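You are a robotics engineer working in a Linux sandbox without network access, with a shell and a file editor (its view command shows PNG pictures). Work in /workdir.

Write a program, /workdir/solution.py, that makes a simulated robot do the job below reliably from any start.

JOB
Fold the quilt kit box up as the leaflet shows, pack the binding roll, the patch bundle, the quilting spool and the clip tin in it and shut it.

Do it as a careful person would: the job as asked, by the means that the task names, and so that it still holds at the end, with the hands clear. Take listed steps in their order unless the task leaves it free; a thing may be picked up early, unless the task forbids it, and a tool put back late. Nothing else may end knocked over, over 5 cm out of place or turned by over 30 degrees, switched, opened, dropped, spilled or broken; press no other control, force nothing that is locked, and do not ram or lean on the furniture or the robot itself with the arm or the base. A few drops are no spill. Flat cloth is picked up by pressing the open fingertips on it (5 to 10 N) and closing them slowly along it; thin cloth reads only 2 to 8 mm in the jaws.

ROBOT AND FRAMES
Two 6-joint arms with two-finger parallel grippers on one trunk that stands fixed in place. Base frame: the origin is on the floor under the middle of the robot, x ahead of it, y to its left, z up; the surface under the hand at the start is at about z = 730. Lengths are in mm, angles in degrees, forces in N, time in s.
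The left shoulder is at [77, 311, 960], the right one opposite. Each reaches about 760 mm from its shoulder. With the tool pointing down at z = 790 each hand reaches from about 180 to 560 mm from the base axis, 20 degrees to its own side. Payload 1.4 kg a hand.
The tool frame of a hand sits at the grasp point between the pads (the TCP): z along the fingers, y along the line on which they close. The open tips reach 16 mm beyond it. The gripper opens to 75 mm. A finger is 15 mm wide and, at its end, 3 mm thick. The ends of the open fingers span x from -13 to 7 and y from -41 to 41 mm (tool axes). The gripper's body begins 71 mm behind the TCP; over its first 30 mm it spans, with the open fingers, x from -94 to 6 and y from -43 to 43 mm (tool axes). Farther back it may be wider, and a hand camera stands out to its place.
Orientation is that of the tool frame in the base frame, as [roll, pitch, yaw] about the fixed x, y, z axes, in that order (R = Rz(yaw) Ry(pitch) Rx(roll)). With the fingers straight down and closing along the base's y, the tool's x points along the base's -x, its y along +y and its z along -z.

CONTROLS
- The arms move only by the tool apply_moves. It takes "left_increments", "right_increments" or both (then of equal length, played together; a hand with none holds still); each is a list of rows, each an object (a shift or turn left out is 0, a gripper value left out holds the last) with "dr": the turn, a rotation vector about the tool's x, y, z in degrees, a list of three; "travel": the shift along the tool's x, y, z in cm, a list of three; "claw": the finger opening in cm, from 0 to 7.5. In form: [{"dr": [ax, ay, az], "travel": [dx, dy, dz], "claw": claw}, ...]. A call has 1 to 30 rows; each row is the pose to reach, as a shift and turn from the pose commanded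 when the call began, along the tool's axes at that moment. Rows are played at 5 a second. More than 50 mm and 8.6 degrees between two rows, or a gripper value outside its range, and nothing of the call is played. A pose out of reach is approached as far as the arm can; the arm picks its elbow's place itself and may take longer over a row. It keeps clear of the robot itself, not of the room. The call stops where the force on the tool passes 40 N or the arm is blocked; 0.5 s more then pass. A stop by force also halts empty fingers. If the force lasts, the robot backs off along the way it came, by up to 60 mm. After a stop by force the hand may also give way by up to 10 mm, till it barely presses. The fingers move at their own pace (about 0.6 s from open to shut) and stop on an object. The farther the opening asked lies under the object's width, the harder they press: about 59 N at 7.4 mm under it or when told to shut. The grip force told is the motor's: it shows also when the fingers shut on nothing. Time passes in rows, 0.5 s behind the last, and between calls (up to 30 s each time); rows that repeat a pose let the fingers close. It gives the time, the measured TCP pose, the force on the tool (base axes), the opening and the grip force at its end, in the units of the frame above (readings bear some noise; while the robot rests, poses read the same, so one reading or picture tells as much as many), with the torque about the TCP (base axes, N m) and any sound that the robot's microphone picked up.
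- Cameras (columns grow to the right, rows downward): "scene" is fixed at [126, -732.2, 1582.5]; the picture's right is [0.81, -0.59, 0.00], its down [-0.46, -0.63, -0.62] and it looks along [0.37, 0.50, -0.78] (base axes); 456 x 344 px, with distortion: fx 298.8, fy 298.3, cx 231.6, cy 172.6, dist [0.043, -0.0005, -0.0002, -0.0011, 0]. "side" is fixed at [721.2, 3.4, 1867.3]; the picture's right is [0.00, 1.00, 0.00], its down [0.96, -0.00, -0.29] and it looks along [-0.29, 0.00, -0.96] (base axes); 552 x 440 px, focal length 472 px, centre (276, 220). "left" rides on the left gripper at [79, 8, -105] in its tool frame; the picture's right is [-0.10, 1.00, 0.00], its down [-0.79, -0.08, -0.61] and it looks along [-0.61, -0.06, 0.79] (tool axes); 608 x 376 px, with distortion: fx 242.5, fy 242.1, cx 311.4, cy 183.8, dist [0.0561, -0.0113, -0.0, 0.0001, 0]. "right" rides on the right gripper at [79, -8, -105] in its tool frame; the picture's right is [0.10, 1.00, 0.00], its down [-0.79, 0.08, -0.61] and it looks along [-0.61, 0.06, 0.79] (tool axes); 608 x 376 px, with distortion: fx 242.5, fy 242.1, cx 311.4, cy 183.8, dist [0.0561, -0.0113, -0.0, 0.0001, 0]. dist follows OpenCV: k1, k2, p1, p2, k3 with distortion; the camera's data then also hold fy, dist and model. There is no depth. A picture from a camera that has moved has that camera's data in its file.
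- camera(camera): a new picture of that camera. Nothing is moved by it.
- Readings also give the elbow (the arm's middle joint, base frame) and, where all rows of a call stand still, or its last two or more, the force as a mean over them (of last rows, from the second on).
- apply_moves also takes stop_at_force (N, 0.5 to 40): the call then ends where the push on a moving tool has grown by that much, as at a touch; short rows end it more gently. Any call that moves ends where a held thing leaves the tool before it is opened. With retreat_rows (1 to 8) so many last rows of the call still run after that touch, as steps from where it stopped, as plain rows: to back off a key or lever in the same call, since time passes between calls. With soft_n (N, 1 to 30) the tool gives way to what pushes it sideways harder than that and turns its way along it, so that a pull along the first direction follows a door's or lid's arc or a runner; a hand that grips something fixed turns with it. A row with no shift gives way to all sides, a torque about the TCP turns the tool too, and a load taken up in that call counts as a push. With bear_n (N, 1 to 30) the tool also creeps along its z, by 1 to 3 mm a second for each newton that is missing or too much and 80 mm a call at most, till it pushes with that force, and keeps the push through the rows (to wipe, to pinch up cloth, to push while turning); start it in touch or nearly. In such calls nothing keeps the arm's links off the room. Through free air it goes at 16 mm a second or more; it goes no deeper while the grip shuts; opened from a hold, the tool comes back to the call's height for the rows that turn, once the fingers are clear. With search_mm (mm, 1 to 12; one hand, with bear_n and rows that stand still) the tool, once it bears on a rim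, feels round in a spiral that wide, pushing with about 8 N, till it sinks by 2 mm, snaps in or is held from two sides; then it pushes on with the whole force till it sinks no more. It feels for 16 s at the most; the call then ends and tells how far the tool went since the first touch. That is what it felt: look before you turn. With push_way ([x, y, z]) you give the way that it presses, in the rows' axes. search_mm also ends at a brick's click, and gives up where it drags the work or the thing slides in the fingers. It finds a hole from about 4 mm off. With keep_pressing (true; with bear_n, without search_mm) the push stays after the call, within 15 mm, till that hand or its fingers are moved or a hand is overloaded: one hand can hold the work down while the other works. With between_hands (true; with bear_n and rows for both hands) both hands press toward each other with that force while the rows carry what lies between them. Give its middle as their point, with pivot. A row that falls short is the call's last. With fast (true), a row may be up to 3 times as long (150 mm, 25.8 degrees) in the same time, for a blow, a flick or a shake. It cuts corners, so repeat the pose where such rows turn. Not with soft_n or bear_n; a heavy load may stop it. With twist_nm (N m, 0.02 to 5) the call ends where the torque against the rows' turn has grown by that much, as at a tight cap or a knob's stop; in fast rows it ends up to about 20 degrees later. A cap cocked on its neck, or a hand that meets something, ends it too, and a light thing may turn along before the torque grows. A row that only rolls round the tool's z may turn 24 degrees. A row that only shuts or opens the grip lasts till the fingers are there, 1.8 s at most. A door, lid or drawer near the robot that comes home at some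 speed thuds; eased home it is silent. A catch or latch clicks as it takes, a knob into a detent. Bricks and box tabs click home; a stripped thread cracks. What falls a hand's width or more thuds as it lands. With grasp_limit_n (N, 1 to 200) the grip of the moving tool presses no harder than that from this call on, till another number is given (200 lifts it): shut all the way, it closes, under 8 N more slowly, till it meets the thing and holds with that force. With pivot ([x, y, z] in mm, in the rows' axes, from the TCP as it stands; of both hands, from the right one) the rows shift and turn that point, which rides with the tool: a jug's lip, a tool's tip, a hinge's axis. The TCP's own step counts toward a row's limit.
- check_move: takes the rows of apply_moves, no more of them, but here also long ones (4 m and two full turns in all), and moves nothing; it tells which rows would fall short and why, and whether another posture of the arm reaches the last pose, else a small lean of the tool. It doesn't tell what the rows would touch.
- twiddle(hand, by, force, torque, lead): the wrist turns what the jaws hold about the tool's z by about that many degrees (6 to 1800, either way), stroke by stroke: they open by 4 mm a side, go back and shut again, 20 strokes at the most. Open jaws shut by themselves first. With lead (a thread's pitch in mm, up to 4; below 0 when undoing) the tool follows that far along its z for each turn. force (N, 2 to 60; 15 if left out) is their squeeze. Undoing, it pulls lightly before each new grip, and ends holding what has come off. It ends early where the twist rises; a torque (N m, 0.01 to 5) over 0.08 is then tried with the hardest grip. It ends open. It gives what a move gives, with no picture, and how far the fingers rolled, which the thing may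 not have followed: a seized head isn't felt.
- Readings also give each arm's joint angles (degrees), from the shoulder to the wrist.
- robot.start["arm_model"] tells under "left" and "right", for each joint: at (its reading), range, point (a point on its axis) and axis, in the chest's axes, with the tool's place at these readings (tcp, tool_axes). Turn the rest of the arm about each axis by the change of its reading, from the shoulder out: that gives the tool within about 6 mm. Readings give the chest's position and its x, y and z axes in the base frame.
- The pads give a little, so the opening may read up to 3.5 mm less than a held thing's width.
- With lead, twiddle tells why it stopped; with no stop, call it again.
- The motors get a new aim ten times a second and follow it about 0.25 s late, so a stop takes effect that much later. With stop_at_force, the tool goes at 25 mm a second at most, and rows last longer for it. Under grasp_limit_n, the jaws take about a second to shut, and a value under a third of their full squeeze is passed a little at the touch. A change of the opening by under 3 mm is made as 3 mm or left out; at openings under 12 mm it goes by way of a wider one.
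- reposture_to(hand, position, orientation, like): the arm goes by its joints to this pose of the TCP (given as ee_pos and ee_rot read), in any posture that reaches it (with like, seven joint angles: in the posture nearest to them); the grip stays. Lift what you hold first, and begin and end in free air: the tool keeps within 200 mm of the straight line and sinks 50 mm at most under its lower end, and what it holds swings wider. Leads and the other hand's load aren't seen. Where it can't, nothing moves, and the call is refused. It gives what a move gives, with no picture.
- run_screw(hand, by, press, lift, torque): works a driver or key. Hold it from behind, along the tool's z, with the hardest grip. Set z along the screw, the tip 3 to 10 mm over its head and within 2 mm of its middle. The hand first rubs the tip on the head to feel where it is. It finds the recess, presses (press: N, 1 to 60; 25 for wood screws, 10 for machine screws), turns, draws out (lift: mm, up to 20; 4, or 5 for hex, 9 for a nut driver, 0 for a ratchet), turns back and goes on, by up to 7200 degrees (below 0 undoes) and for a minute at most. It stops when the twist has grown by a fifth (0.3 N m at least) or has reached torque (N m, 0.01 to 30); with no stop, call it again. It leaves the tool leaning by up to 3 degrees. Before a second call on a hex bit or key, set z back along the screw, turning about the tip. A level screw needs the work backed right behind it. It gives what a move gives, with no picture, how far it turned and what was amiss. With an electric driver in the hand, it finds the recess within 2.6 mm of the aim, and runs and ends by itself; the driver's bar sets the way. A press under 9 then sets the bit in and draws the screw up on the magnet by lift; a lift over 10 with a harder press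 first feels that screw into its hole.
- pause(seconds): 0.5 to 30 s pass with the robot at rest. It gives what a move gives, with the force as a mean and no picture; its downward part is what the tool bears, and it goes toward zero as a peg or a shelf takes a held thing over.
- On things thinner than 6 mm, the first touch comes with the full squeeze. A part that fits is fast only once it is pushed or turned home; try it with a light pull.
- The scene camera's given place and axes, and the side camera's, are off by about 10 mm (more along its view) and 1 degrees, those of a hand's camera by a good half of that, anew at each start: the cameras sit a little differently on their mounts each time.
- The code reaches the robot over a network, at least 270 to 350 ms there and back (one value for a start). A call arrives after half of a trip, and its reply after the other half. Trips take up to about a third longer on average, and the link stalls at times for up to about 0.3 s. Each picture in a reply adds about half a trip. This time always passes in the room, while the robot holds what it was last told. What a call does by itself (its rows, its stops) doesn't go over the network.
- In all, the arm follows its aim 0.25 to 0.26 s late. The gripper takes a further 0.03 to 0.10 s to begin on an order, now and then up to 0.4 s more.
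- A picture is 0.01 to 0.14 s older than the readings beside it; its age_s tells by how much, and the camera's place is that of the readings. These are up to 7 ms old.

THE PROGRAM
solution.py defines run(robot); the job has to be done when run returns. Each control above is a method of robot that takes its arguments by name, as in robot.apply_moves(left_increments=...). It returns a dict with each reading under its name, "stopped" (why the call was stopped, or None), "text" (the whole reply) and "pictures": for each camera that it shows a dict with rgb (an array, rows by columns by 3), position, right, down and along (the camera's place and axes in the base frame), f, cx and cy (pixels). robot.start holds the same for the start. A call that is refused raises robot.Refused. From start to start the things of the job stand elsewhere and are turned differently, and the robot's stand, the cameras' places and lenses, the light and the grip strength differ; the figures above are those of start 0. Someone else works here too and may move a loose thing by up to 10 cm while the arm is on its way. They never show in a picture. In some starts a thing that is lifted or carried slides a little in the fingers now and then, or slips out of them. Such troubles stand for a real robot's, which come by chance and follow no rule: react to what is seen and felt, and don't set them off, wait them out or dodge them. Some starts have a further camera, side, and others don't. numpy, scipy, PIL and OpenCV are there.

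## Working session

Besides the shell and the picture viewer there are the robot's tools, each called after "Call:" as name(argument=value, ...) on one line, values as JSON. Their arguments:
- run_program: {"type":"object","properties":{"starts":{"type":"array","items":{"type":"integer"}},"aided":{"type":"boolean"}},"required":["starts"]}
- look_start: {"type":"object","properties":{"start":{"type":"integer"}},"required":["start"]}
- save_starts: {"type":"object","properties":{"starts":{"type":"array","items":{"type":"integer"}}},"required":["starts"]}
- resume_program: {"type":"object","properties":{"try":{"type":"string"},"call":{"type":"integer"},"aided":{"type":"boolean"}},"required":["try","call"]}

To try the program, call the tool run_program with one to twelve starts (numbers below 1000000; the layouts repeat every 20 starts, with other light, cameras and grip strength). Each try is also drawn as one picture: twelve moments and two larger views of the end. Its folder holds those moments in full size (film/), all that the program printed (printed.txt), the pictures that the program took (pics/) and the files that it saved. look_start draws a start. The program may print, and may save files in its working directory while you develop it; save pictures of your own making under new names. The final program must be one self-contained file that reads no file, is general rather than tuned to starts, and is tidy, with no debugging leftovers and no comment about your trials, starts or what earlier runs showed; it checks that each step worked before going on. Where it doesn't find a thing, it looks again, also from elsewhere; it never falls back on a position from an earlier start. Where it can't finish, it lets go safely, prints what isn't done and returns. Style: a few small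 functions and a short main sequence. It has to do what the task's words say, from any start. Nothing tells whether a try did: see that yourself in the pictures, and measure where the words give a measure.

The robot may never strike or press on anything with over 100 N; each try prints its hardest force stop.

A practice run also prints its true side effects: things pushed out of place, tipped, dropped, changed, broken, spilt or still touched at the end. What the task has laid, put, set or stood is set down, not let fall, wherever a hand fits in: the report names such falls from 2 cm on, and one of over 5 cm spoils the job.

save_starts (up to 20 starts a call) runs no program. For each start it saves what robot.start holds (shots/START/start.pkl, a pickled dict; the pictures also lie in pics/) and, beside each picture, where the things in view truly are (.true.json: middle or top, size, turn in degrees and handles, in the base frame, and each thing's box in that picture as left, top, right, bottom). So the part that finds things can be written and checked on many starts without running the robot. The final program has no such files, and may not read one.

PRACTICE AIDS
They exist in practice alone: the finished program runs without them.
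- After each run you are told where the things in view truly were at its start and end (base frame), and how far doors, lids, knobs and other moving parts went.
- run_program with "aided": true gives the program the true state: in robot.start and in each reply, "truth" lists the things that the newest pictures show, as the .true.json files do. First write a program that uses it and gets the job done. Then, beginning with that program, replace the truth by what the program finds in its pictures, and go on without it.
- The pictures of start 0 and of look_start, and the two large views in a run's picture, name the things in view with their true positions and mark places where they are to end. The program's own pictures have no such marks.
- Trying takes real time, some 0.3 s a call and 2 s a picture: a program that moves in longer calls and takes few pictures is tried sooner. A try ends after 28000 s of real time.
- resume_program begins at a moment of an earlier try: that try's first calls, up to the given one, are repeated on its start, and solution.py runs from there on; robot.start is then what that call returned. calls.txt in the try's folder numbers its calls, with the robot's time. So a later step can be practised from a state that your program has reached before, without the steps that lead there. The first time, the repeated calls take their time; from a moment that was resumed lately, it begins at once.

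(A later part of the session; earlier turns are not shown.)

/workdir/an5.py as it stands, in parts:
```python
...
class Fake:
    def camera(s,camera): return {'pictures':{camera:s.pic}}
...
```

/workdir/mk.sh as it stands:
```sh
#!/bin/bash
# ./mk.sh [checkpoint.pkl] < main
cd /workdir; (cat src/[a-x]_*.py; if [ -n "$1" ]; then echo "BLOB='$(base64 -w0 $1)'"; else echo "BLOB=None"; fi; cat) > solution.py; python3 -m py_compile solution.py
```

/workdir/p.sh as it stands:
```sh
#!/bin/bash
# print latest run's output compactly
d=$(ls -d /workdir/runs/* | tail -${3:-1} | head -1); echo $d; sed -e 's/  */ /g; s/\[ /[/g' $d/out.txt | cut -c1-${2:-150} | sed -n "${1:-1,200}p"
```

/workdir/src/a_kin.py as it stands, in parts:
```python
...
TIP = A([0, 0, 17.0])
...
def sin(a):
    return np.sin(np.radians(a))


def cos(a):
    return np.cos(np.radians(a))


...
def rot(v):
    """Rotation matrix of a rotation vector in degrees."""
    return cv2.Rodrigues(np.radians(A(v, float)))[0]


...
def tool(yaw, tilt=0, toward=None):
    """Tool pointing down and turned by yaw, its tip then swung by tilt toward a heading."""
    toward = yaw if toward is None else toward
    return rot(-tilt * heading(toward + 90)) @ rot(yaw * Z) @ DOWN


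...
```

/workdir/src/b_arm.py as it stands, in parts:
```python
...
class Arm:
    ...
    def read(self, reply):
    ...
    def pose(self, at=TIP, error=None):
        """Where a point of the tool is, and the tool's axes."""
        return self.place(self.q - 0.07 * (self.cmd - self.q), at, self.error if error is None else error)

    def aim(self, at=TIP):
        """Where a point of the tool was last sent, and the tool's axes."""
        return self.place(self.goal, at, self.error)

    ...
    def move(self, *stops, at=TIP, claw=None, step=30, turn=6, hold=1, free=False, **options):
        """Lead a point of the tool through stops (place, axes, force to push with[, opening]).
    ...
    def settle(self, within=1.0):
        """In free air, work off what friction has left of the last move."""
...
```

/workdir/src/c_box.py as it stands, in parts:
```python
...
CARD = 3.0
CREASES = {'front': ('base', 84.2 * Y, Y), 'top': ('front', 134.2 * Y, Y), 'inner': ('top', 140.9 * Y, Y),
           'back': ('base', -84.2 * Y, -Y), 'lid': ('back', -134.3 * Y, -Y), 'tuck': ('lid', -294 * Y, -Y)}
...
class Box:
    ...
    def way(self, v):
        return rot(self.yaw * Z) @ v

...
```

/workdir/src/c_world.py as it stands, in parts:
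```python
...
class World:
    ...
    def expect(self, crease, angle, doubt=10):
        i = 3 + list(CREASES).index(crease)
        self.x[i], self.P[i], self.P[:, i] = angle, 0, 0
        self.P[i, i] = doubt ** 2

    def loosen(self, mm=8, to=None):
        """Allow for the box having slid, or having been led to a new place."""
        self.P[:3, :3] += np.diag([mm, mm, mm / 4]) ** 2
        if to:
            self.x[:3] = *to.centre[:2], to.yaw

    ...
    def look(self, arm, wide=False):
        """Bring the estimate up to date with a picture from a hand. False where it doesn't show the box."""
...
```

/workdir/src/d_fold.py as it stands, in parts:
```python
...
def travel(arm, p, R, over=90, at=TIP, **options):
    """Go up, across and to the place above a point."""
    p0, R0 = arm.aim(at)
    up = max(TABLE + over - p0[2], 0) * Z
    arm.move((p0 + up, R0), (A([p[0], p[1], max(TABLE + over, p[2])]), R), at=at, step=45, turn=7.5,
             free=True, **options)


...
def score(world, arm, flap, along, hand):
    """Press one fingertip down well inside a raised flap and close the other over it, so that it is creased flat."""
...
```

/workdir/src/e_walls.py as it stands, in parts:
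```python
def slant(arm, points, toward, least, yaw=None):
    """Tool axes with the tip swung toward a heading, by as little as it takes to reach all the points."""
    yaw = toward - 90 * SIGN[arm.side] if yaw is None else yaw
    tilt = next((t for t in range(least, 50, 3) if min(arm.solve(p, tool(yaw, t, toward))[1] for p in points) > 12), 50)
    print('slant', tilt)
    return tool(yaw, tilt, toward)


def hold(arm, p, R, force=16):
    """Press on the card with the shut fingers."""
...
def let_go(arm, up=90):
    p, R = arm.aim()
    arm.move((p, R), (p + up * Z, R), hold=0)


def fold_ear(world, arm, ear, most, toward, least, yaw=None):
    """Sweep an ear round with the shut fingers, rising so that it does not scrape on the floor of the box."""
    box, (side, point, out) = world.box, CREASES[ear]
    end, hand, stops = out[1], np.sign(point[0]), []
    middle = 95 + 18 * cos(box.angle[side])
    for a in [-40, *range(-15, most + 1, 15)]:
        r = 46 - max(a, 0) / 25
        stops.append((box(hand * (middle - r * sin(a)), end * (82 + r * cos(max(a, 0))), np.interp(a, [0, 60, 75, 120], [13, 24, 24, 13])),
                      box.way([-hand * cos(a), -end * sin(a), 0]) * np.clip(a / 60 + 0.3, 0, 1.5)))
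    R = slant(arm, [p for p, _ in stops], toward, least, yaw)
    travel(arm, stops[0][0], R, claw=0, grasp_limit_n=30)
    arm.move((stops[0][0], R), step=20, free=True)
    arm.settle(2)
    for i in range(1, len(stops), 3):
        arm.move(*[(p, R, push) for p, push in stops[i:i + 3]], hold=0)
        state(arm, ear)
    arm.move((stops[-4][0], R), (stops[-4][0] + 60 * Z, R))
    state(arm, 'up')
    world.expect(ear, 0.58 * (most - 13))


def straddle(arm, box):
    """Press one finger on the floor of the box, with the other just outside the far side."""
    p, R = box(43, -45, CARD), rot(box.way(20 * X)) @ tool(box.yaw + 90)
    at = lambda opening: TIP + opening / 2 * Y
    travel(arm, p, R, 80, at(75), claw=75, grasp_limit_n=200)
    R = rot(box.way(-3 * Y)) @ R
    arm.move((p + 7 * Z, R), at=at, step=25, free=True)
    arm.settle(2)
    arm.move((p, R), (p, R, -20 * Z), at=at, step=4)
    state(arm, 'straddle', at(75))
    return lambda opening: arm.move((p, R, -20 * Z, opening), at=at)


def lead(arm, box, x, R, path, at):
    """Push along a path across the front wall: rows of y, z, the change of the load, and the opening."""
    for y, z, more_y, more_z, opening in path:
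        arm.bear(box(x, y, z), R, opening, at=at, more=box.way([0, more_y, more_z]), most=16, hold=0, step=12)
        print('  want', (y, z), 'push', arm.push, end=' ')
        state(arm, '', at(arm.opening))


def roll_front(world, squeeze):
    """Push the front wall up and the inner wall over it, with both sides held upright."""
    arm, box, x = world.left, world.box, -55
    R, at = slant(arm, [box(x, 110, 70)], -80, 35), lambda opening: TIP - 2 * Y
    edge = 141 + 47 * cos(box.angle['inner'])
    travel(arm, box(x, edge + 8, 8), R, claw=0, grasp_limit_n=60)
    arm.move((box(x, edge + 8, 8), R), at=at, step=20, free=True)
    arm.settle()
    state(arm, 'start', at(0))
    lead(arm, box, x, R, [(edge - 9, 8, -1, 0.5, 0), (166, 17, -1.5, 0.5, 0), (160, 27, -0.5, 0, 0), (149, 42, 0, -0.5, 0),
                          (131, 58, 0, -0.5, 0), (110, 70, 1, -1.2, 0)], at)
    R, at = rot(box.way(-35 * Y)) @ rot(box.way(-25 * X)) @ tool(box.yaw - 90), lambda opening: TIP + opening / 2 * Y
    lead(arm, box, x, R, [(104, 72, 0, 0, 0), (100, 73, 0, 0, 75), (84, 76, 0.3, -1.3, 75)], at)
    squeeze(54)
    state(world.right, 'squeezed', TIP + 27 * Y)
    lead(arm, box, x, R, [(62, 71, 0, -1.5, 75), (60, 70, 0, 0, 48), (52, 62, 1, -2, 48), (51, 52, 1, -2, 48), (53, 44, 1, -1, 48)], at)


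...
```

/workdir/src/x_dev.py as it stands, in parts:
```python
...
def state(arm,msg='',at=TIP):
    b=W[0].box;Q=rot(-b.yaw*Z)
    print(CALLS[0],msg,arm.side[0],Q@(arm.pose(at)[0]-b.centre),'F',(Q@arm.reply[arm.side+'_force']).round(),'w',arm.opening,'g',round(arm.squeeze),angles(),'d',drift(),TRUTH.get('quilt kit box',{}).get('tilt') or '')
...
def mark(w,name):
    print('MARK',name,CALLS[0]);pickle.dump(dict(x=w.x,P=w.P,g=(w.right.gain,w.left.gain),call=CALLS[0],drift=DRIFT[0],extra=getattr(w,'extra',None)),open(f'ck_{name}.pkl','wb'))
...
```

```bash
cd /workdir && ./p.sh 1,60 170 4; cat runs/045_start16/solution.py | sed -n '/^def main/,$p'
```

```text
/workdir/runs/045_start16
slant 35
158 hold l [0.1 40.4 5.1] F [-2. 4. 20.] w 0.0 g 11 inner=24 side-=74 side+=78 d [-5.2 0.7 -0.2] 
slant 15
161 back ear+ r [87.4 -123.5 13.6] F [9. -2. -4.] w 0.0 g 45 side+=85 back ear+=28 d [-5.2 0.7 -0.2] 
162 back ear+ r [57.1 -103.1 20.7] F [7. -4. -4.] w 0.0 g 45 side+=81 back ear+=73 d [-5.2 0.7 -0.2] 
163 back ear+ r [56.4 -67.7 17.1] F [1. -1. 2.] w 0.0 g 45 back ear+=118 d [-5.2 0.7 -0.2] 
164 back ear+ r [61.9 -57.9 14.6] F [-7. 1. 2.] w 0.0 g 46 side+=79 back ear+=132 d [-5.2 0.7 -0.2] 
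165 up r [60.7 -95.2 85.7] F [-0. 1. -3.] w 0.0 g 45 side+=74 back ear+=67 d [-5.2 0.7 -0.2] 
slant 15
168 back ear- r [-89.2 -127. 15. ] F [-5. 1. 2.] w 0.0 g 45 side-=80 back ear-=22 d [-5.2 0.7 -0.2] 
169 back ear- r [-64. -105.3 23. ] F [-3. -1. -2.] w 0.0 g 46 back ear-=64 d [-5.2 0.7 -0.2] 
170 back ear- r [-61.2 -69.8 18. ] F [2. -3. 1.] w 0.0 g 46 side-=73 back ear-=124 d [-5.2 0.7 -0.2] 
171 back ear- r [-69. -58.4 12.8] F [5. -3. -3.] w 0.0 g 45 back ear-=148 d [-5.2 0.7 -0.2] 
172 up r [-55.9 -94.5 84.7] F [1. 0. -2.] w 0.0 g 46 back ear-=75 d [-5.2 0.7 -0.2] 
176 look r 55 0 [383.9 -217.1 0.6] moved [0.4 -2.8 0.2] d [-5.6 2.5 -0.4] back ear-=62(75) side+=78(74) back ear+=63(67)
179 straddle r [45. -45.2 4.6] F [-0. 1. 21.] w 74.5 g 0 d [-6.6 2.5 -0.4] 
slant 23
185 front ear+ l [84.9 133.5 8.2] F [11. -7. -4.] w 0.0 g 10 side+=77 front ear+=26 d [-6.6 2.5 -0.4] 
186 front ear+ l [56.2 105.6 16. ] F [1. 1. -4.] w 0.0 g 12 front ear+=66 d [-6.6 2.5 -0.4] 
187 front ear+ l [61.2 66.2 25.7] F [-9. 10. 3.] w 0.0 g 12 side+=67 front ear+=114 d [-6.6 2.5 -0.4] 
188 front ear+ l [68.3 56.4 22.7] F [-11. 11. 2.] w 0.0 g 11 front ear+=131 d [-6.6 2.5 -0.4] 
189 up l [60.4 95.5 84.1] F [-2. 2. -3.] w 0.0 g 11 front ear+=66 d [-6.6 2.5 -0.4] 
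slant 20
194 front ear- l [-89.2 125.5 17.1] F [-6. 6. 2.] w 0.0 g 10 side-=77 front ear-=26 d [-6.6 2.5 -0.4] 
195 front ear- l [-62.6 103.3 25.9] F [-7. 7. 2.] w 0.0 g 11 front ear-=65 d [-6.6 2.5 -0.4] 
196 front ear- l [-60. 66.8 22.8] F [-6. 9. 2.] w 0.0 g 12 side-=73 front ear-=117 d [-6.6 2.5 -0.4] 
197 front ear- l [-64.5 57.1 19.4] F [-5. 8. 3.] w 0.0 g 11 front ear-=132 d [-6.6 2.5 -0.4] 
198 up l [-55.2 92.3 86.1] F [-0. -1. -3.] w 0.0 g 11 side-=71 front ear-=67 d [-6.6 2.5 -0.4] 
MARK ears 198
slant 35
203 start l [-21. 192.9 6.3] F [-7. 3. 3.] w 0.0 g 11 d [-6.6 2.5 -0.4] 
 want [-22. 170. 16.] push [-0.3 -1. 0.9] 205 l [-19.8 180.5 6.4] F [0. 2. -5.] w 0.0 g 11 d [-6.6 2.5 -0.4] 
 want [-22. 170. 16.] push [-0.5 -2.3 1. ] 206 l [-19.8 178.9 10.1] F [1. 3. -4.] w 0.0 g 11 inner=27 d [-6.6 2.5 -0.4] 
 want [-22. 164. 27.] push [-0.6 -3.3 0.9] 207 l [-19.7 169.7 24. ] F [-1. 4. -4.] w 0.0 g 11 front=2 top=6 inner=40 d [-6.6 2.5 -0.4] 
 want [-22. 150. 43.] push [-0.5 -3.8 0.5] 208 l [-19.9 152.5 43.1] F [0. 4. -4.] w 0.0 g 11 front=11 top=10 inner=50 d [-6.6 2.5 -0.4] 
 want [-21. 132. 60.] push [-0.5 -4.1 0.5] 209 l [-19.9 134.4 59.2] F [0. 4. -4.] w 0.0 g 11 front=25 top=13 inner=56 d [-6.6 2.5 -0.4] 
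 want [-21. 110. 73.] push [-0.4 -3.6 -0.7] 210 l [-18.7 101. 85.9] F [-6. 9. 2.] w 0.0 g 11 front=53 top=11 inner=50 side-=68 front ear-=72 front ear+=71 d [-6.6 2.5 -0.
 want [-21. 110. 73.] push [-0.2 -3. -1.9] 211 l [-18.6 100.7 86.1] F [-5. 7. 3.] w 0.0 g 11 d [-6.6 2.5 -0.4] 
 want [-21. 110. 73.] push [-0.2 -2.1 -2.7] 212 l [-18.3 100.9 84. ] F [-7. 7. 5.] w 0.0 g 11 front=51 inner=54 d [-6.6 2.5 -0.4] 
 want [-21. 82. 79.] push [-0.3 -2.7 -2.9] 213 l [-18.6 85.1 78.9] F [-7. 9. 3.] w 0.0 g 11 front=55 top=13 inner=68 d [-6.6 2.5 -0.4] 
214 squeezed r [46. -44.9 4.9] F [5. 0. 17.] w 53.4 g 0 side+=89 front ear+=87 d [-6.6 2.5 -0.3] 
 want [-21. 58. 70.] push [-0.4 -2.6 -3.1] 215 l [-18.6 56. 72.9] F [-6. 8. 3.] w 0.0 g 11 front=76 inner=73 front ear-=93 front ear+=89 d [-6.6 2.5 -0.3] 
 want [-21. 54. 62.] push [-0.4 -2. -3.7] 216 l [-18.7 47.1 70.2] F [-3. 5. 4.] w 0.0 g 10 front=84 top=11 front ear-=104 d [-6.6 2.5 -0.3] 
 want [-21. 54. 62.] push [-0.5 -1.1 -4.1] 217 l [-18.4 46.2 70. ] F [-4. 7. 6.] w 0.0 g 11 d [-6.6 2.5 -0.3] 
 want [-21. 54. 62.] push [-0.6 -0.2 -4.5] 218 l [-18.2 46.1 69.9] F [-5. 5. 8.] w 0.0 g 11 d [-6.6 2.5 -0.3] 
 want [-21. 53. 52.] push [-0.6 0.8 -5.5] 219 l [-17.7 40.9 67.3] F [-4. 3. 8.] w 0.0 g 11 front=89 side-=70 front ear-=113 d [-6.6 2.5 -0.3] 
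 want [-21. 53. 52.] push [-0.8 2.1 -6.3] 220 l [-16.4 40.5 66.9] F [-3. 3. 9.] w 0.0 g 11 front ear-=115 d [-6.6 2.5 -0.3] 
 want [-21. 53. 52.] push [-1.1 3.4 -6.9] 221 l [-15.9 40.5 66.6] F [-4. 2. 10.] w 0.0 g 11 d [-6.6 2.5 -0.3] 
 want [-21. 53. 46.] push [-1.2 4.3 -8.5] 222 l [-15.7 39.7 66.3] F [-1. -1. 13.] w 0.0 g 11 front ear+=90 d [-6.6 2.5 -0.3] 
 want [-21. 53. 46.] push [-1.2 5.2 -10.1] 223 l [-16.3 39.8 65.7] F [-1. -1. 15.] w 0.0 g 11 side-=72 front ear-=117 d [-6.6 2.5 -0.3] 
 want [-21. 53. 46.] push [-1.3 6.2 -11.5] 224 l [-16.3 39.6 65. ] F [1. -3. 16.] w 0.0 g 11 d [-6.6 2.5 -0.3] 
MARK rolled 224
def main(w):
    R,L=w.right,w.left
    b=w.box;p=b(0,40,3);hold(L,p,slant(L,[p],-70,35))
    fold_ear(w,R,'back ear+',120,90,15,-70)
    fold_ear(w,R,'back ear-',120,90,15,-60)
    let_go(L);L.move((b(0,160,120),L.aim()[1]))
    travel(R,b(0,-30,130),tool(30,15,90));w.loosen();w.look(R);b=w.box
    sq=straddle(R,b)
    fold_ear(w,L,'front ear+',120,-55,20)
    fold_ear(w,L,'front ear-',120,-90,20,45)
    mark(w,'ears')
    roll_front(w,L,sq);mark(w,'rolled')
    w.robot.camera(camera='scene');w.robot.camera(camera='left')
```

```bash
cd /workdir
python3 - <<'E'
s=open('src/e_walls.py').read()
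a=s.index('def fold_ear'); b=s.index('def lead(')
s=s[:a]+'''def fold_ear(world, arm, ear, most, toward, least, yaw=None):
    """Sweep an ear round with the shut fingers, rising so that it does not scrape on the floor of the box."""
    box, (side, point, out) = world.box, CREASES[ear]
    end, hand, middle = out[1], np.sign(point[0]), 97
    stops = [(box(hand * (middle + 42), end * 120, 13), 0), (box(hand * (middle + 15), end * 126, 13), 0)]
    for a in range(0, most + 1, 15):
        r = 46 - a / 25
        stops.append((box(hand * (middle - r * sin(a)), end * (82 + r * cos(a)), np.interp(a, [0, 60, 75, 120], [13, 24, 24, 13])),
                      box.way([-hand * cos(a), -end * sin(a), 0]) * min(a / 60 + 0.3, 1.5)))
    R = slant(arm, [p for p, _ in stops], toward, least, yaw)
    travel(arm, stops[0][0], R, claw=0, grasp_limit_n=30)
    arm.move((stops[0][0], R), step=20, free=True)
    arm.settle(2)
    for i in range(1, len(stops), 2):
        arm.move(*[(p, R, push) for p, push in stops[i:i + 2]], hold=0)
        state(arm, ear)
    away = box(hand * 52, end * 118, 16)
    arm.move((box(hand * 54, end * 85, 14), R), (away, R), (away + 65 * Z, R))
    state(arm, 'up')
    world.expect(ear, 0.58 * (most - 13))


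def straddle(arm, box, hand):
    """Press one finger on the floor of the box, and hold a side upright with the other."""
    p, R = box(hand * 42, -45, CARD), rot(box.way(20 * X)) @ tool(box.yaw + 90)
    at = lambda opening: TIP + hand * opening / 2 * Y
    travel(arm, p, R, 80, at(75), claw=75, grasp_limit_n=200)
    arm.move((p + 7 * Z, R), at=at, step=25, free=True)
    arm.settle(2)
    arm.move((p, R), (p, R, -20 * Z), at=at, step=4)
    arm.move((p, R, -20 * Z, 56), at=at)
    state(arm, 'straddle', at(arm.opening))


def release(arm, hand):
    at = lambda opening: TIP + hand * opening / 2 * Y
    p, R = arm.aim(at(arm.opening))
    arm.move((p, R, arm.push, 72), (p, R, 0, 72), (p + 75 * Z, R, 0, 72), at=at, hold=0)


'''+s[b:]
a=s.index('def roll_front'); 
s=s[:a]+'''def roll_front(world):
    """Push the front wall up and the inner wall over it."""
    arm, box, x = world.left, world.box, -50
    R, at = slant(arm, [box(x, 110, 70), box(x, 50, 45)], -80, 35), lambda opening: TIP - 2 * Y
    edge = 141 + 47 * cos(box.angle['inner'])
    travel(arm, box(x, edge + 8, 8), R, claw=0, grasp_limit_n=60)
    arm.move((box(x, edge + 8, 8), R), at=at, step=20, free=True)
    arm.settle()
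    state(arm, 'start', at(0))
    lead(arm, box, x, R, [(edge - 9, 8, -1, 0.5, 0), (166, 17, -1.5, 0.5, 0), (160, 27, -0.5, 0, 0), (149, 42, 0, -0.5, 0),
                          (131, 58, 0, -0.5, 0), (110, 70, 1, -1.2, 0), (84, 75, 0.3, -1.3, 0), (64, 70, 0, -1.5, 0),
                          (56, 62, 1, -2, 0), (55, 52, 1, -2, 0), (57, 46, 1, -1, 0)], at)
'''
open('src/e_walls.py','w').write(s)
E
./mk.sh runs/048_start16/ck_scored.pkl <<'EOF'
def main(w):
    R,L=w.right,w.left
    w.expect('side-',88,3);w.expect('side+',85,3)
    for k in ('front ear','back ear'):
        for m in '+-': w.expect(k+m,-15,15)
    travel(R,w.box(-20,-200,130),tool(0));w.loosen();w.look(R)
    b=w.box;p=b(0,40,3);hold(L,p,slant(L,[p],-70,35))
    fold_ear(w,R,'back ear+',120,90,15,-70)
    fold_ear(w,R,'back ear-',120,90,15,-60)
    let_go(L);L.move((b(0,160,120),L.aim()[1]))
    travel(R,b(0,-30,130),tool(30,15,90));w.loosen();w.look(R);b=w.box
    straddle(R,b,-1)
    fold_ear(w,L,'front ear-',120,-90,20,45)
    release(R,-1);straddle(R,b,1)
    fold_ear(w,L,'front ear+',120,-55,20)
    mark(w,'ears')
    roll_front(w);mark(w,'rolled')
    w.robot.camera(camera='scene');w.robot.camera(camera='right')
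EOF
```

```text
(no output)
```

Call:
resume_program(try="048_start16", call=186, aided=true)

```text
start 16: the program ran to its end; ended at 487 s after 75 calls; force stops 2, the hardest at 57 N; side effects: kit box is still touched; kit box left side is still touched; kit box right front ear is still touched; picture: runs/049_start16/film.png
truly, at the start (base frame, mm): quilt kit box middle [431.0, -170.0, 731.0], turned 176.0 degrees; binding roll middle [299.0, 189.0, 753.0], turned -90.0 degrees; quilt kit box inside top [431.0, -172.0, 733.0], turned 176.0 degrees; patch bundle middle [423.0, 125.0, 749.0], turned -86.0 degrees; quilting spool middle [326.0, 117.0, 755.0], turned -90.0 degrees; clip tin middle [401.0, 195.0, 747.0], turned -93.0 degrees; quilt kit box right front ear middle [321.0, -52.0, 731.0], turned to -0.0 degrees (shut 90.0, open 0.0); quilt kit box right side middle [313.0, -161.0, 731.0], turned to 0.0 degrees (shut 90.0, open 0.0); parts board middle [361.0, 157.0, 734.0], turned -90.0 degrees; quilt kit box front wall middle [439.0, -61.0, 731.0], turned to -0.0 degrees (shut 90.0, open 0.0); quilt kit box right back ear middle [305.0, -270.0, 731.0], turned to 0.0 degrees (shut 90.0, open 0.0); quilt kit box wall top middle [441.0, -33.0, 731.0], turned to -0.0 degrees (shut 90.0, open 0.0); quilt kit box inner wall middle [444.0, -5.0, 731.0], turned to -0.0 degrees (shut 90.0, open 0.0); quilt kit box back wall middle [423.0, -279.0, 731.0], turned to -0.0 degrees (shut 90.0, open 0.0); quilt kit box right lid wing middle [307.0, -378.0, 731.0], turned to 0.0 degrees (shut 90.0, open 0.0); quilt kit box left front ear middle [558.0, -69.0, 731.0], turned to -0.0 degrees (shut 90.0, open 0.0)
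truly, at the end (base frame, mm): quilt kit box middle [383.0, -221.0, 731.0], turned -177.0 degrees; binding roll middle [299.0, 189.0, 753.0], turned -90.0 degrees; quilt kit box inside top [383.0, -223.0, 733.0], turned -177.0 degrees; patch bundle middle [423.0, 125.0, 749.0], turned -86.0 degrees; quilting spool middle [326.0, 117.0, 755.0], turned -90.0 degrees; clip tin middle [401.0, 195.0, 747.0], turned -93.0 degrees; quilt kit box right front ear middle [306.0, -129.0, 760.0], turned to 58.9 degrees (shut 90.0, open 0.0); quilt kit box left back ear middle [458.0, -309.0, 759.0], turned to 66.5 degrees (shut 90.0, open 0.0); quilt kit box left side middle [479.0, -216.0, 757.0], turned to 83.8 degrees (shut 90.0, open 0.0); quilt kit box front wall middle [377.0, -112.0, 734.0], turned to 5.8 degrees (shut 90.0, open 0.0); quilt kit box wall top middle [376.0, -84.0, 737.0], turned to -0.8 degrees (shut 90.0, open 0.0); quilt kit box inner wall middle [375.0, -62.0, 753.0], turned to 36.5 degrees (shut 90.0, open 0.0); quilt kit box back wall middle [388.0, -330.0, 731.0], turned to 0.0 degrees (shut 90.0, open 0.0); quilt kit box right side middle [286.0, -226.0, 756.0], turned to 82.1 degrees (shut 90.0, open 0.0); quilt kit box left front ear middle [448.0, -126.0, 759.0], turned to 66.9 degrees (shut 90.0, open 0.0); quilt kit box right back ear middle [317.0, -314.0, 760.0], turned to 71.1 degrees (shut 90.0, open 0.0)
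truly, parts that move: quilt kit box right front ear turns from 90 (shut) to 0 (open) degrees: -0 at the start, -71.2 to 129.9 on the way, 58.9 at the end; quilt kit box right side turns from 90 (shut) to 0 (open) degrees: 0 at the start, 0 to 158.8 on the way, 82.1 at the end; quilt kit box front wall turns from 90 (shut) to 0 (open) degrees: -0 at the start, -0 to 23.9 on the way, 5.8 at the end; quilt kit box right back ear turns from 90 (shut) to 0 (open) degrees: 0 at the start, -71.1 to 138.8 on the way, 71.1 at the end; quilt kit box wall top turns from 90 (shut) to 0 (open) degrees: -0 at the start, -0.8 to 14.7 on the way, -0.8 at the end; quilt kit box inner wall turns from 90 (shut) to 0 (open) degrees: -0 at the start, -0 to 57.4 on the way, 36.5 at the end; quilt kit box back wall turns from 90 (shut) to 0 (open) degrees: -0 at the start, -0 to -0 on the way, 0 at the end; quilt kit box right lid wing turns from 90 (shut) to 0 (open) degrees: 0 at the start, 0 to 0.1 on the way, 0.1 at the end
```

```bash
cd /workdir && ./p.sh 1,90 190
```

```text
/workdir/runs/049_start16
190 look r 108 0 [383.5 -214.8 0.8] moved [-0.5 -5. 0.3] d [-6.1 2.3 -0.5] side-=87(91) front ear-=-15(-34) back ear-=0(-34)
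slant 35
194 hold l [-0.2 40.1 5.3] F [-3. 6. 20.] w 0.0 g 33 inner=24 side-=91 front ear-=-34 back ear-=-34 side+=84 front ear+=-6 back ear+=-6 d [-6.1 2.3 -0.5] 
slant 15
198 back ear+ r [94.8 -127.1 10.5] F [9. -3. -3.] w 0.0 g 45 side+=89 back ear+=14 d [-6.1 2.3 -0.5] 
199 back ear+ r [73.1 -119.1 13.2] F [9. -3. -3.] w 0.0 g 45 side+=86 back ear+=42 d [-6.1 2.3 -0.5] 
200 back ear+ r [52.8 -101.6 19.7] F [7. -3. -4.] w 0.0 g 46 back ear+=74 d [-6.1 2.3 -0.5] 
201 back ear+ r [49.8 -78.6 17.5] F [7. -3. -3.] w 0.0 g 45 back ear+=103 d [-6.1 2.3 -0.5] 
202 back ear+ r [60.9 -57.9 16.3] F [-7. -0. 3.] w 0.0 g 45 side+=83 back ear+=131 d [-6.1 2.3 -0.5] 
203 up r [52. -118.4 79.6] F [-0. 1. -3.] w 0.0 g 45 back ear+=67 d [-6.1 2.3 -0.5] 
slant 15
206 back ear- r [-95.1 -131.6 11.7] F [-4. 1. 2.] w 0.0 g 45 side-=94 back ear-=5 d [-6.1 2.3 -0.5] 
207 back ear- r [-72.9 -122.9 17.9] F [-5. 1. 3.] w 0.0 g 45 back ear-=29 d [-6.1 2.3 -0.5] 
208 back ear- r [-61.3 -105.7 21.3] F [-4. -1. -3.] w 0.0 g 45 side-=91 back ear-=61 d [-6.1 2.3 -0.5] 
209 back ear- r [-55.5 -82. 20.6] F [1. -2. 1.] w 0.0 g 45 back ear-=103 d [-6.1 2.3 -0.5] 
210 back ear- r [-63.4 -61. 12.9] F [5. -3. -2.] w 0.0 g 45 side-=87 back ear-=139 d [-6.1 2.3 -0.5] 
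211 up r [-52.9 -117.7 78.7] F [-1. 1. -3.] w 0.0 g 45 back ear-=71 d [-6.1 2.3 -0.5] 
215 look r 69 0 [383.3 -214.1 0.9] moved [-0.2 0.7 0.1] d [-5.9 0.5 -0.6] back ear-=62(71) back ear+=60(67)
219 straddle r [-41.2 -43.6 5.1] F [-3. 1. 23.] w 55.8 g 0 d [-6.9 0.5 -0.6] 
slant 20
222 front ear- l [-97.6 133.8 12.2] F [-5. 5. 3.] w 0.0 g 33 front ear-=6 d [-6.9 0.5 -0.6] 
223 front ear- l [-69.5 120.6 20.4] F [-6. 5. 2.] w 0.0 g 34 side-=85 front ear-=38 d [-6.9 0.5 -0.6] 
224 front ear- l [-55.3 102. 26.4] F [-6. 7. 2.] w 0.0 g 33 front ear-=67 d [-6.9 0.5 -0.1] 
225 front ear- l [-50.4 78.2 26.7] F [-5. 8. 2.] w 0.0 g 33 front ear-=97 d [-6.9 0.5 -0.1] 
226 front ear- l [-62.9 57. 17.5] F [-5. 7. 2.] w 0.0 g 33 front ear-=130 d [-6.9 0.5 -0.1] 
227 up l [-50.6 118.9 78.8] F [-1. 1. -3.] w 0.0 g 33 front ear-=66 d [-6.9 0.5 -0.1] 
232 straddle r [45.7 -43.7 4.9] F [4. 1. 17.] w 55.8 g 0 side+=85 d [-5.9 0.5 -0.6] 
slant 26
238 front ear+ l [93.5 136.2 3.4] F [10. -6. -3.] w 0.0 g 33 front ear+=10 d [-5.9 0.5 -0.6] 
239 front ear+ l [68.4 126.8 6.7] F [10. -6. -5.] w 0.0 g 33 front ear+=36 d [-5.9 0.5 -0.6] 
240 front ear+ l [50.9 106.3 13.1] F [1. -0. -5.] w 0.0 g 33 front ear+=65 d [-5.9 0.5 -0.6] 
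241 front ear+ l [55.5 77.4 26.1] F [-9. 10. 2.] w 0.0 g 33 front ear+=98 d [-5.9 0.5 -0.6] 
242 front ear+ l [65.9 57.4 20.1] F [-10. 11. 3.] w 0.0 g 33 front ear+=131 d [-5.9 0.5 -0.6] 
243 up l [53.6 119.7 76.8] F [-1. 1. -4.] w 0.0 g 33 front ear+=67 d [-5.9 0.5 -0.1] 
MARK ears 243
slant 35
248 start l [-52.1 193.2 5.3] F [-2. -1. -4.] w 0.0 g 33 d [-5.9 0.5 -0.1] 
 want (np.float64(174.52516253524405), 8) push [0.1 -3.5 -1.7] 249 l [-48.8 180.9 10.3] F [-5. 7. 4.] w 0.0 g 34 d [-5.9 0.5 -0.1] 
 want (166, 17) push [0.4 -6.3 -1.3] 250 l [-54.1 174.5 11.3] F [-0. 7. -4.] w 0.0 g 34 inner=29 d [-6.9 -2.5 1. ] 
 want (160, 27) push [0.6 -6.6 -1.2] 251 l [-52.2 159.4 26.9] F [-1. 4. -3.] w 0.0 g 33 top=8 inner=45 d [-6.9 -2.5 1. ] 
 want (149, 42) push [0.4 -5.1 -0.3] 252 l [-49.7 145.7 39.5] F [-0. 4. -5.] w 0.0 g 33 front=12 inner=48 d [-6.9 -2.5 1. ] 
 want (131, 58) push [0.2 -4.7 0.6] 253 l [-51.1 134.9 50.4] F [-0. 5. -6.] w 0.0 g 34 front=21 top=12 inner=50 side-=83 d [-7.9 -3.5 1.7] 
 want (110, 70) push [0.1 -5.6 0.1] 254 l [-51.8 125.7 57.2] F [-6. 11. 1.] w 0.0 g 33 front=24 top=15 inner=57 side+=83 d [-7.9 -3.5 1.7] 
 want (84, 75) push [0.1 -3.5 -1.1] 255 l [-49.8 72.8 83.2] F [-5. 6. 2.] w 0.0 g 32 front=6 top=-1 inner=36 d [-7.9 -3.5 1.7] 
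 want (64, 70) push [0.3 -2.1 -1.6] 256 l [-53.9 60.2 67.7] F [-6. 8. 2.] w 0.0 g 33 d [-7.9 -3.5 1.7] 
 want (56, 62) push [-0.1 -0.3 -1.5] 257 l [-50.7 61.3 49. ] F [-6. 8. 1.] w 0.0 g 33 d [-7.9 -3.5 1.7] 
 want (55, 52) push [-0.4 0.6 -1.7] 258 l [-51.5 65.1 37.3] F [-2. 4. 2.] w 0.0 g 33 d [-7.9 -3.5 1.7] 
 want (57, 46) push [-0.4 0.7 -1.3] 259 l [-54.6 71.5 29.7] F [-0. 0. 4.] w 0.0 g 33 front ear-=60 d [-7.9 -3.5 1.7] 
MARK rolled 259
```

```bash
cd /workdir
python3 - <<'E'
s=open('src/e_walls.py').read()
a=s.index('def release('); b=s.index('def lead(')
s=s[:a]+'''def release(arm, hand):
    at = lambda opening: TIP + hand * opening / 2 * Y
    p, R = arm.aim(at(arm.opening))
    arm.move((p, R, arm.push, 72), (p, R, 0, 72), (p + 75 * Z, R, 0, 72), at=at, hold=0)


def squeeze(arm, hand, opening):
    at = lambda opening: TIP + hand * opening / 2 * Y
    arm.move((*arm.aim(at(arm.opening)), arm.push, opening), at=at)


'''+s[b:]
a=s.index('    lead(arm, box, x, R, [(edge - 9'); 
s=s[:a]+'''    squeeze(world.right, 1, 74)
    lead(arm, box, x, R, [(edge - 9, 8, -1, 0.5, 0), (166, 17, -1.5, 0.5, 0), (160, 27, -0.5, 0, 0), (149, 42, 0, -0.5, 0),
                          (131, 58, 0, -0.5, 0), (110, 70, 1, -1.2, 0)], at)
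    squeeze(world.right, 1, 55)
    lead(arm, box, x, R, [(84, 75, 0.3, -1.3, 0), (64, 70, 0, -1.5, 0), (56, 62, 1, -2, 0), (55, 52, 1, -2, 0), (57, 46, 1, -1, 0)], at)
'''
open('src/e_walls.py','w').write(s)
E
./mk.sh runs/049_start16/ck_ears.pkl <<'EOF'
def main(w):
    R,L=w.right,w.left
    b=w.box
    p,Q=R.pose(TIP+28*Y);R.move((p,Q,-20*Z),at=TIP+28*Y)
    roll_front(w);mark(w,'rolled')
    w.robot.camera(camera='scene');w.robot.camera(camera='right')
EOF
```

```text
(no output)
```

Call:
resume_program(try="049_start16", call=243, aided=true)

```text
start 16: the program ran to its end; ended at 490 s after 20 calls; force stops 0; side effects: kit box is still touched; kit box inner is still touched; kit box left side is still touched; picture: runs/050_start16/film.png
truly, at the start (base frame, mm): quilt kit box middle [431.0, -170.0, 731.0], turned 176.0 degrees; binding roll middle [299.0, 189.0, 753.0], turned -90.0 degrees; quilt kit box inside top [431.0, -172.0, 733.0], turned 176.0 degrees; patch bundle middle [423.0, 125.0, 749.0], turned -86.0 degrees; quilting spool middle [326.0, 117.0, 755.0], turned -90.0 degrees; clip tin middle [401.0, 195.0, 747.0], turned -93.0 degrees; quilt kit box right front ear middle [321.0, -52.0, 731.0], turned to -0.0 degrees (shut 90.0, open 0.0); quilt kit box right side middle [313.0, -161.0, 731.0], turned to 0.0 degrees (shut 90.0, open 0.0); parts board middle [361.0, 157.0, 734.0], turned -90.0 degrees; quilt kit box front wall middle [439.0, -61.0, 731.0], turned to -0.0 degrees (shut 90.0, open 0.0); quilt kit box right back ear middle [305.0, -270.0, 731.0], turned to 0.0 degrees (shut 90.0, open 0.0); quilt kit box wall top middle [441.0, -33.0, 731.0], turned to -0.0 degrees (shut 90.0, open 0.0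); quilt kit box inner wall middle [444.0, -5.0, 731.0], turned to -0.0 degrees (shut 90.0, open 0.0); quilt kit box back wall middle [423.0, -279.0, 731.0], turned to -0.0 degrees (shut 90.0, open 0.0); quilt kit box right lid wing middle [307.0, -378.0, 731.0], turned to 0.0 degrees (shut 90.0, open 0.0); quilt kit box left front ear middle [558.0, -69.0, 731.0], turned to -0.0 degrees (shut 90.0, open 0.0)
truly, at the end (base frame, mm): quilt kit box middle [384.0, -219.0, 731.0], turned -178.0 degrees; binding roll middle [299.0, 189.0, 753.0], turned -90.0 degrees; quilt kit box inside top [384.0, -220.0, 733.0], turned -178.0 degrees; patch bundle middle [423.0, 125.0, 749.0], turned -86.0 degrees; quilting spool middle [326.0, 117.0, 755.0], turned -90.0 degrees; clip tin middle [401.0, 195.0, 747.0], turned -93.0 degrees; quilt kit box right front ear middle [312.0, -141.0, 762.0], turned to 92.2 degrees (shut 90.0, open 0.0); quilt kit box left back ear middle [457.0, -308.0, 758.0], turned to 66.5 degrees (shut 90.0, open 0.0); quilt kit box wall top middle [382.0, -136.0, 785.0], turned to 12.5 degrees (shut 90.0, open 0.0); quilt kit box inner wall middle [383.0, -161.0, 784.0], turned to 85.2 degrees (shut 90.0, open 0.0); quilt kit box left side middle [480.0, -216.0, 757.0], turned to 85.5 degrees (shut 90.0, open 0.0); quilt kit box front wall middle [382.0, -135.0, 757.0], turned to 91.0 degrees (shut 90.0, open 0.0); quilt kit box back wall middle [387.0, -328.0, 732.0], turned to 0.0 degrees (shut 90.0, open 0.0); quilt kit box right side middle [286.0, -221.0, 756.0], turned to 79.1 degrees (shut 90.0, open 0.0); quilt kit box left front ear middle [449.0, -140.0, 759.0], turned to 97.8 degrees (shut 90.0, open 0.0); quilt kit box right back ear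 middle [315.0, -310.0, 761.0], turned to 71.1 degrees (shut 90.0, open 0.0)
truly, parts that move: quilt kit box right front ear turns from 90 (shut) to 0 (open) degrees: -0 at the start, -34.2 to 129.9 on the way, 92.2 at the end; quilt kit box right side turns from 90 (shut) to 0 (open) degrees: 0 at the start, 0 to 93.5 on the way, 79.1 at the end; quilt kit box front wall turns from 90 (shut) to 0 (open) degrees: -0 at the start, -0 to 91 on the way, 91 at the end; quilt kit box right back ear turns from 90 (shut) to 0 (open) degrees: 0 at the start, -34.2 to 138.8 on the way, 71.1 at the end; quilt kit box wall top turns from 90 (shut) to 0 (open) degrees: -0 at the start, -0.2 to 12.5 on the way, 12.5 at the end; quilt kit box inner wall turns from 90 (shut) to 0 (open) degrees: -0 at the start, -0 to 85.2 on the way, 85.2 at the end; quilt kit box back wall turns from 90 (shut) to 0 (open) degrees: -0 at the start, -0 to -0 on the way, 0 at the end; quilt kit box right lid wing turns from 90 (shut) to 0 (open) degrees: 0 at the start, 0 to 0.1 on the way, 0.1 at the end
```

```bash
cd /workdir && ./p.sh 1,90 190
```

```text
/workdir/runs/050_start16
slant 35
248 start l [-50.4 191.7 7.3] F [-0. -2. 3.] w 0.0 g 33 inner=24 side-=85 front ear-=66 back ear-=71 side+=85 front ear+=67 back ear+=67 d [-5.9 0.5 -0.1] 
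 want (np.float64(174.52516253524405), 8) push [0.2 -3. -1.2] 250 l [-49.9 180.2 9.2] F [-6. 8. 5.] w 0.0 g 33 d [-6.9 0.5 -0.1] 
 want (166, 17) push [0. -6.9 -1.2] 251 l [-50.4 178.7 10.6] F [-1. 10. -2.] w 0.0 g 32 inner=29 d [-6.9 0.5 -0.1] 
 want (160, 27) push [0.1 -6.1 -0.9] 252 l [-49.6 153.8 30.2] F [0. 4. -3.] w 0.0 g 33 front=4 top=9 inner=49 d [-6.9 -0.5 -0.1] 
 want (149, 42) push [-0.2 -5.2 -0.1] 253 l [-49.4 148.6 38.3] F [-0. 6. -4.] w 0.0 g 33 front=12 d [-6.9 -0.5 -0.1] 
 want (131, 58) push [-0.4 -4.7 0.2] 254 l [-49.6 131.4 54.9] F [0. 4. -4.] w 0.0 g 33 front=27 top=12 inner=52 side-=81 front ear-=68 side+=81 d [-6.9 -0.5 -0.1] 
 want (110, 70) push [-0.4 -4.1 -1.5] 255 l [-49.8 109.8 72.1] F [-6. 10. 2.] w 0.0 g 33 front=50 top=10 inner=46 side-=76 front ear-=76 side+=74 front ear+=75 d [-6.9 -0.5 -0.1] 
 want (84, 75) push [-0.3 -3.2 -2.6] 257 l [-51. 81.2 76.2] F [-6. 9. 3.] w 0.0 g 33 front=75 top=8 inner=42 front ear-=85 side+=86 front ear+=88 d [-6.9 -0.5 0.5] 
 want (64, 70) push [-0.2 -2.7 -4.2] 258 l [-50.4 59.9 73.5] F [-5. 8. 5.] w 0.0 g 33 front=90 front ear-=92 front ear+=90 d [-6.9 -0.5 0.5] 
 want (56, 62) push [0.2 -3.1 -8.1] 259 l [-50.5 56.4 70.1] F [-6. 12. 11.] w 0.0 g 34 inner=54 d [-6.9 -0.5 0.5] 
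 want (55, 52) push [0.8 -4.2 -13.1] 260 l [-50.7 53.7 66.4] F [-4. 10. 16.] w 0.0 g 33 top=10 inner=67 d [-6.9 -0.5 0.5] 
 want (57, 46) push [1.3 -4.2 -15.4] 261 l [-50.8 52. 62.1] F [-2. 6. 20.] w 0.0 g 33 inner=80 side-=78 front ear+=98 d [-6.9 -1.5 0.5] 
MARK rolled 261
```

```bash
cd /workdir && python3 - <<'E'
s=open('src/e_walls.py').read()
s=s.replace("end * 120, 13), 0), (box(hand * (middle + 15), end * 126, 13), 0)]","end * 120, 16), 0), (box(hand * (middle + 15), end * 126, 16), 0)]")
s=s.replace("np.interp(a, [0, 60, 75, 120], [13, 24, 24, 13])","np.interp(a, [0, 60, 75, 120], [16, 25, 25, 15])")
s=s.replace("r = 46 - a / 25","r = 46 - min(a, 120) / 25")
s=s.replace("arm.move((box(hand * 54, end * 85, 14), R), (away, R)","arm.move((box(hand * 56, end * 62, 15), R), (box(hand * 52, end * 90, 15), R), (away, R)")
open('src/e_walls.py','w').write(s)
E
./mk.sh runs/049_start16/ck_ears.pkl <<'EOF'
def main(w):
    R,L=w.right,w.left
    b=w.box;CALLS[0]=219
    p,Q=R.pose(TIP-28*Y);R.move((p,Q,-20*Z),at=TIP-28*Y)
    fold_ear(w,L,'front ear-',150,-90,20,45)
    release(R,-1);straddle(R,b,1)
    fold_ear(w,L,'front ear+',150,-55,20)
    mark(w,'ears')
    roll_front(w);mark(w,'rolled')
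    w.robot.camera(camera='scene');w.robot.camera(camera='right')
EOF
```

```text
(no output)
```

Call:
resume_program(try="049_start16", call=219, aided=true)

```text
start 16: the program ran to its end; ended at 489 s after 44 calls; force stops 0; side effects: kit box is still touched; kit box inner is still touched; picture: runs/051_start16/film.png
truly, at the start (base frame, mm): quilt kit box middle [431.0, -170.0, 731.0], turned 176.0 degrees; binding roll middle [299.0, 189.0, 753.0], turned -90.0 degrees; quilt kit box inside top [431.0, -172.0, 733.0], turned 176.0 degrees; patch bundle middle [423.0, 125.0, 749.0], turned -86.0 degrees; quilting spool middle [326.0, 117.0, 755.0], turned -90.0 degrees; clip tin middle [401.0, 195.0, 747.0], turned -93.0 degrees; quilt kit box right front ear middle [321.0, -52.0, 731.0], turned to -0.0 degrees (shut 90.0, open 0.0); quilt kit box right side middle [313.0, -161.0, 731.0], turned to 0.0 degrees (shut 90.0, open 0.0); parts board middle [361.0, 157.0, 734.0], turned -90.0 degrees; quilt kit box front wall middle [439.0, -61.0, 731.0], turned to -0.0 degrees (shut 90.0, open 0.0); quilt kit box right back ear middle [305.0, -270.0, 731.0], turned to 0.0 degrees (shut 90.0, open 0.0); quilt kit box wall top middle [441.0, -33.0, 731.0], turned to -0.0 degrees (shut 90.0, open 0.0); quilt kit box inner wall middle [444.0, -5.0, 731.0], turned to -0.0 degrees (shut 90.0, open 0.0); quilt kit box back wall middle [423.0, -279.0, 731.0], turned to -0.0 degrees (shut 90.0, open 0.0); quilt kit box right lid wing middle [307.0, -378.0, 731.0], turned to 0.0 degrees (shut 90.0, open 0.0); quilt kit box left front ear middle [558.0, -69.0, 731.0], turned to -0.0 degrees (shut 90.0, open 0.0)
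truly, at the end (base frame, mm): quilt kit box middle [385.0, -219.0, 731.0], turned -178.0 degrees; binding roll middle [299.0, 189.0, 753.0], turned -90.0 degrees; quilt kit box inside top [385.0, -221.0, 733.0], turned -178.0 degrees; patch bundle middle [423.0, 125.0, 749.0], turned -86.0 degrees; quilting spool middle [326.0, 117.0, 755.0], turned -90.0 degrees; clip tin middle [401.0, 195.0, 747.0], turned -93.0 degrees; quilt kit box right front ear middle [316.0, -143.0, 759.0], turned to 94.2 degrees (shut 90.0, open 0.0); quilt kit box left back ear middle [457.0, -309.0, 759.0], turned to 66.5 degrees (shut 90.0, open 0.0); quilt kit box wall top middle [382.0, -139.0, 784.0], turned to 53.3 degrees (shut 90.0, open 0.0); quilt kit box inner wall middle [383.0, -162.0, 773.0], turned to 67.0 degrees (shut 90.0, open 0.0); quilt kit box left side middle [480.0, -216.0, 757.0], turned to 85.1 degrees (shut 90.0, open 0.0); quilt kit box front wall middle [382.0, -135.0, 757.0], turned to 90.7 degrees (shut 90.0, open 0.0); quilt kit box right side middle [289.0, -222.0, 757.0], turned to 85.0 degrees (shut 90.0, open 0.0); quilt kit box back wall middle [388.0, -328.0, 732.0], turned to 0.0 degrees (shut 90.0, open 0.0); quilt kit box left front ear middle [449.0, -139.0, 759.0], turned to 94.4 degrees (shut 90.0, open 0.0); quilt kit box right back ear middle [318.0, -311.0, 759.0], turned to 71.1 degrees (shut 90.0, open 0.0)
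truly, parts that move: quilt kit box right front ear turns from 90 (shut) to 0 (open) degrees: -0 at the start, -34.2 to 162.2 on the way, 94.2 at the end; quilt kit box right side turns from 90 (shut) to 0 (open) degrees: 0 at the start, 0 to 93.5 on the way, 85 at the end; quilt kit box front wall turns from 90 (shut) to 0 (open) degrees: -0 at the start, -0 to 91 on the way, 90.7 at the end; quilt kit box right back ear turns from 90 (shut) to 0 (open) degrees: 0 at the start, -34.2 to 138.8 on the way, 71.1 at the end; quilt kit box wall top turns from 90 (shut) to 0 (open) degrees: -0 at the start, -0.2 to 53.3 on the way, 53.3 at the end; quilt kit box inner wall turns from 90 (shut) to 0 (open) degrees: -0 at the start, -0 to 67 on the way, 67 at the end; quilt kit box back wall turns from 90 (shut) to 0 (open) degrees: -0 at the start, -0 to -0 on the way, 0 at the end; quilt kit box right lid wing turns from 90 (shut) to 0 (open) degrees: 0 at the start, 0 to 0.1 on the way, 0.1 at the end
```

```bash
cd /workdir && ./p.sh 1,90 190
```

```text
/workdir/runs/051_start16
slant 20
223 front ear- l [-98.6 134. 15.7] F [-5. 4. 4.] w 0.0 g 33 inner=24 side-=85 front ear-=7 back ear-=71 side+=82 front ear+=-6 back ear+=67 d [-6.9 0.5 -0.6] 
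224 front ear- l [-70.7 120.5 21.8] F [-6. 5. 2.] w 0.0 g 33 front ear-=37 d [-6.9 0.5 -0.6] 
225 front ear- l [-57.6 102.8 27.3] F [-6. 7. 2.] w 0.0 g 33 front ear-=65 d [-6.9 0.5 -0.6] 
226 front ear- l [-51.4 77.5 26.7] F [-6. 9. 2.] w 0.0 g 33 front ear-=98 d [-6.9 0.5 -0.6] 
227 front ear- l [-64.3 59.3 17.6] F [-5. 9. 3.] w 0.0 g 33 front ear-=129 d [-6.9 0.5 -0.6] 
228 front ear- l [-80.1 45.7 16.8] F [-4. 6. 2.] w 0.0 g 33 front ear-=162 d [-6.9 0.5 -0.6] 
229 up l [-49.6 119. 79. ] F [-1. 0. -3.] w 0.0 g 33 front ear-=83 d [-6.9 0.5 -0.6] 
234 straddle r [45.4 -45. 4.7] F [6. 0. 16.] w 56.6 g 0 side+=84 d [-5.9 0.5 -0.6] 
slant 26
238 front ear+ l [92. 138. 3.2] F [10. -6. -4.] w 0.0 g 33 front ear+=10 d [-5.9 0.5 -0.6] 
239 front ear+ l [67.5 127. 6.8] F [9. -6. -5.] w 0.0 g 33 front ear+=36 d [-5.9 0.5 -0.6] 
240 front ear+ l [51.3 106.3 13.2] F [1. 0. -4.] w 0.0 g 33 front ear+=65 d [-5.9 0.5 -0.6] 
241 front ear+ l [55.9 77.3 29.4] F [-8. 9. 3.] w 0.0 g 33 front ear+=98 d [-5.9 0.5 -0.6] 
242 front ear+ l [66.3 56.2 23.9] F [-10. 10. 2.] w 0.0 g 33 front ear+=133 d [-5.9 0.5 -0.6] 
243 front ear+ l [76.8 49.7 21.4] F [-13. 13. 4.] w 0.0 g 33 front ear+=170 d [-5.9 0.5 -0.6] 
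244 up l [54. 121.7 73.4] F [-0. 0. -3.] w 0.0 g 33 front ear+=88 d [-5.9 0.5 -0.6] 
MARK ears 244
slant 35
246 start l [-49.2 191.5 8.1] F [0. -1. 2.] w 0.0 g 33 d [-5.9 0.5 -0.6] 
 want (np.float64(174.52516253524405), 8) push [0.2 -3.1 -1.2] 248 l [-50.4 180.5 9.1] F [-5. 7. 4.] w 0.0 g 34 d [-5.9 0.5 -0.1] 
 want (166, 17) push [0.2 -6.9 -1.2] 249 l [-51.6 179.1 9.8] F [1. 9. -3.] w 0.0 g 32 inner=28 d [-5.9 -0.5 -0.1] 
 want (160, 27) push [0.2 -6.4 -0.8] 250 l [-49.8 155.6 28.8] F [-0. 4. -2.] w 0.0 g 33 front=3 top=9 inner=48 d [-6.9 -0.5 -0.1] 
 want (149, 42) push [-0.1 -5. 0.3] 251 l [-49.5 146.9 38.5] F [1. 5. -4.] w 0.0 g 33 front=12 d [-6.9 -0.5 -0.1] 
 want (131, 58) push [-0.3 -4.3 0.4] 252 l [-49.4 129.5 56.6] F [1. 4. -4.] w 0.0 g 33 front=29 top=12 inner=51 d [-6.9 -1.5 -0.1] 
 want (110, 70) push [-0.3 -3.6 -1.4] 253 l [-49. 108.9 73.4] F [-5. 9. 1.] w 0.0 g 32 front=52 top=9 inner=43 d [-6.9 -1.5 -0.1] 
 want (84, 75) push [0. -3.4 -2.5] 255 l [-53.4 85.4 72.6] F [-5. 9. 2.] w 0.0 g 33 front=74 top=7 inner=38 front ear-=87 d [-5.9 -1.5 0.5] 
 want (64, 70) push [0.3 -3.4 -4.2] 256 l [-52.7 63.4 70.8] F [-7. 10. 4.] w 0.0 g 33 front=91 top=8 inner=40 front ear-=91 front ear+=91 d [-5.9 -1.5 0.5] 
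 want (56, 62) push [0.8 -3.6 -7.4] 257 l [-52.7 57.9 65.4] F [-6. 10. 9.] w 0.0 g 33 top=17 inner=54 front ear-=97 front ear+=98 d [-5.9 -1.5 0.5] 
 want (55, 52) push [1.1 -2.3 -9.7] 258 l [-52.2 51.2 56.1] F [-3. 6. 9.] w 0.0 g 33 top=48 inner=56 d [-5.9 -1.5 0.5] 
 want (57, 46) push [0.8 0.5 -10.1] 259 l [-48. 48.2 50.9] F [-2. -0. 11.] w 0.0 g 33 top=53 inner=61 front ear-=95 front ear+=95 d [-5.9 -1.5 0.5] 
MARK rolled 259
```

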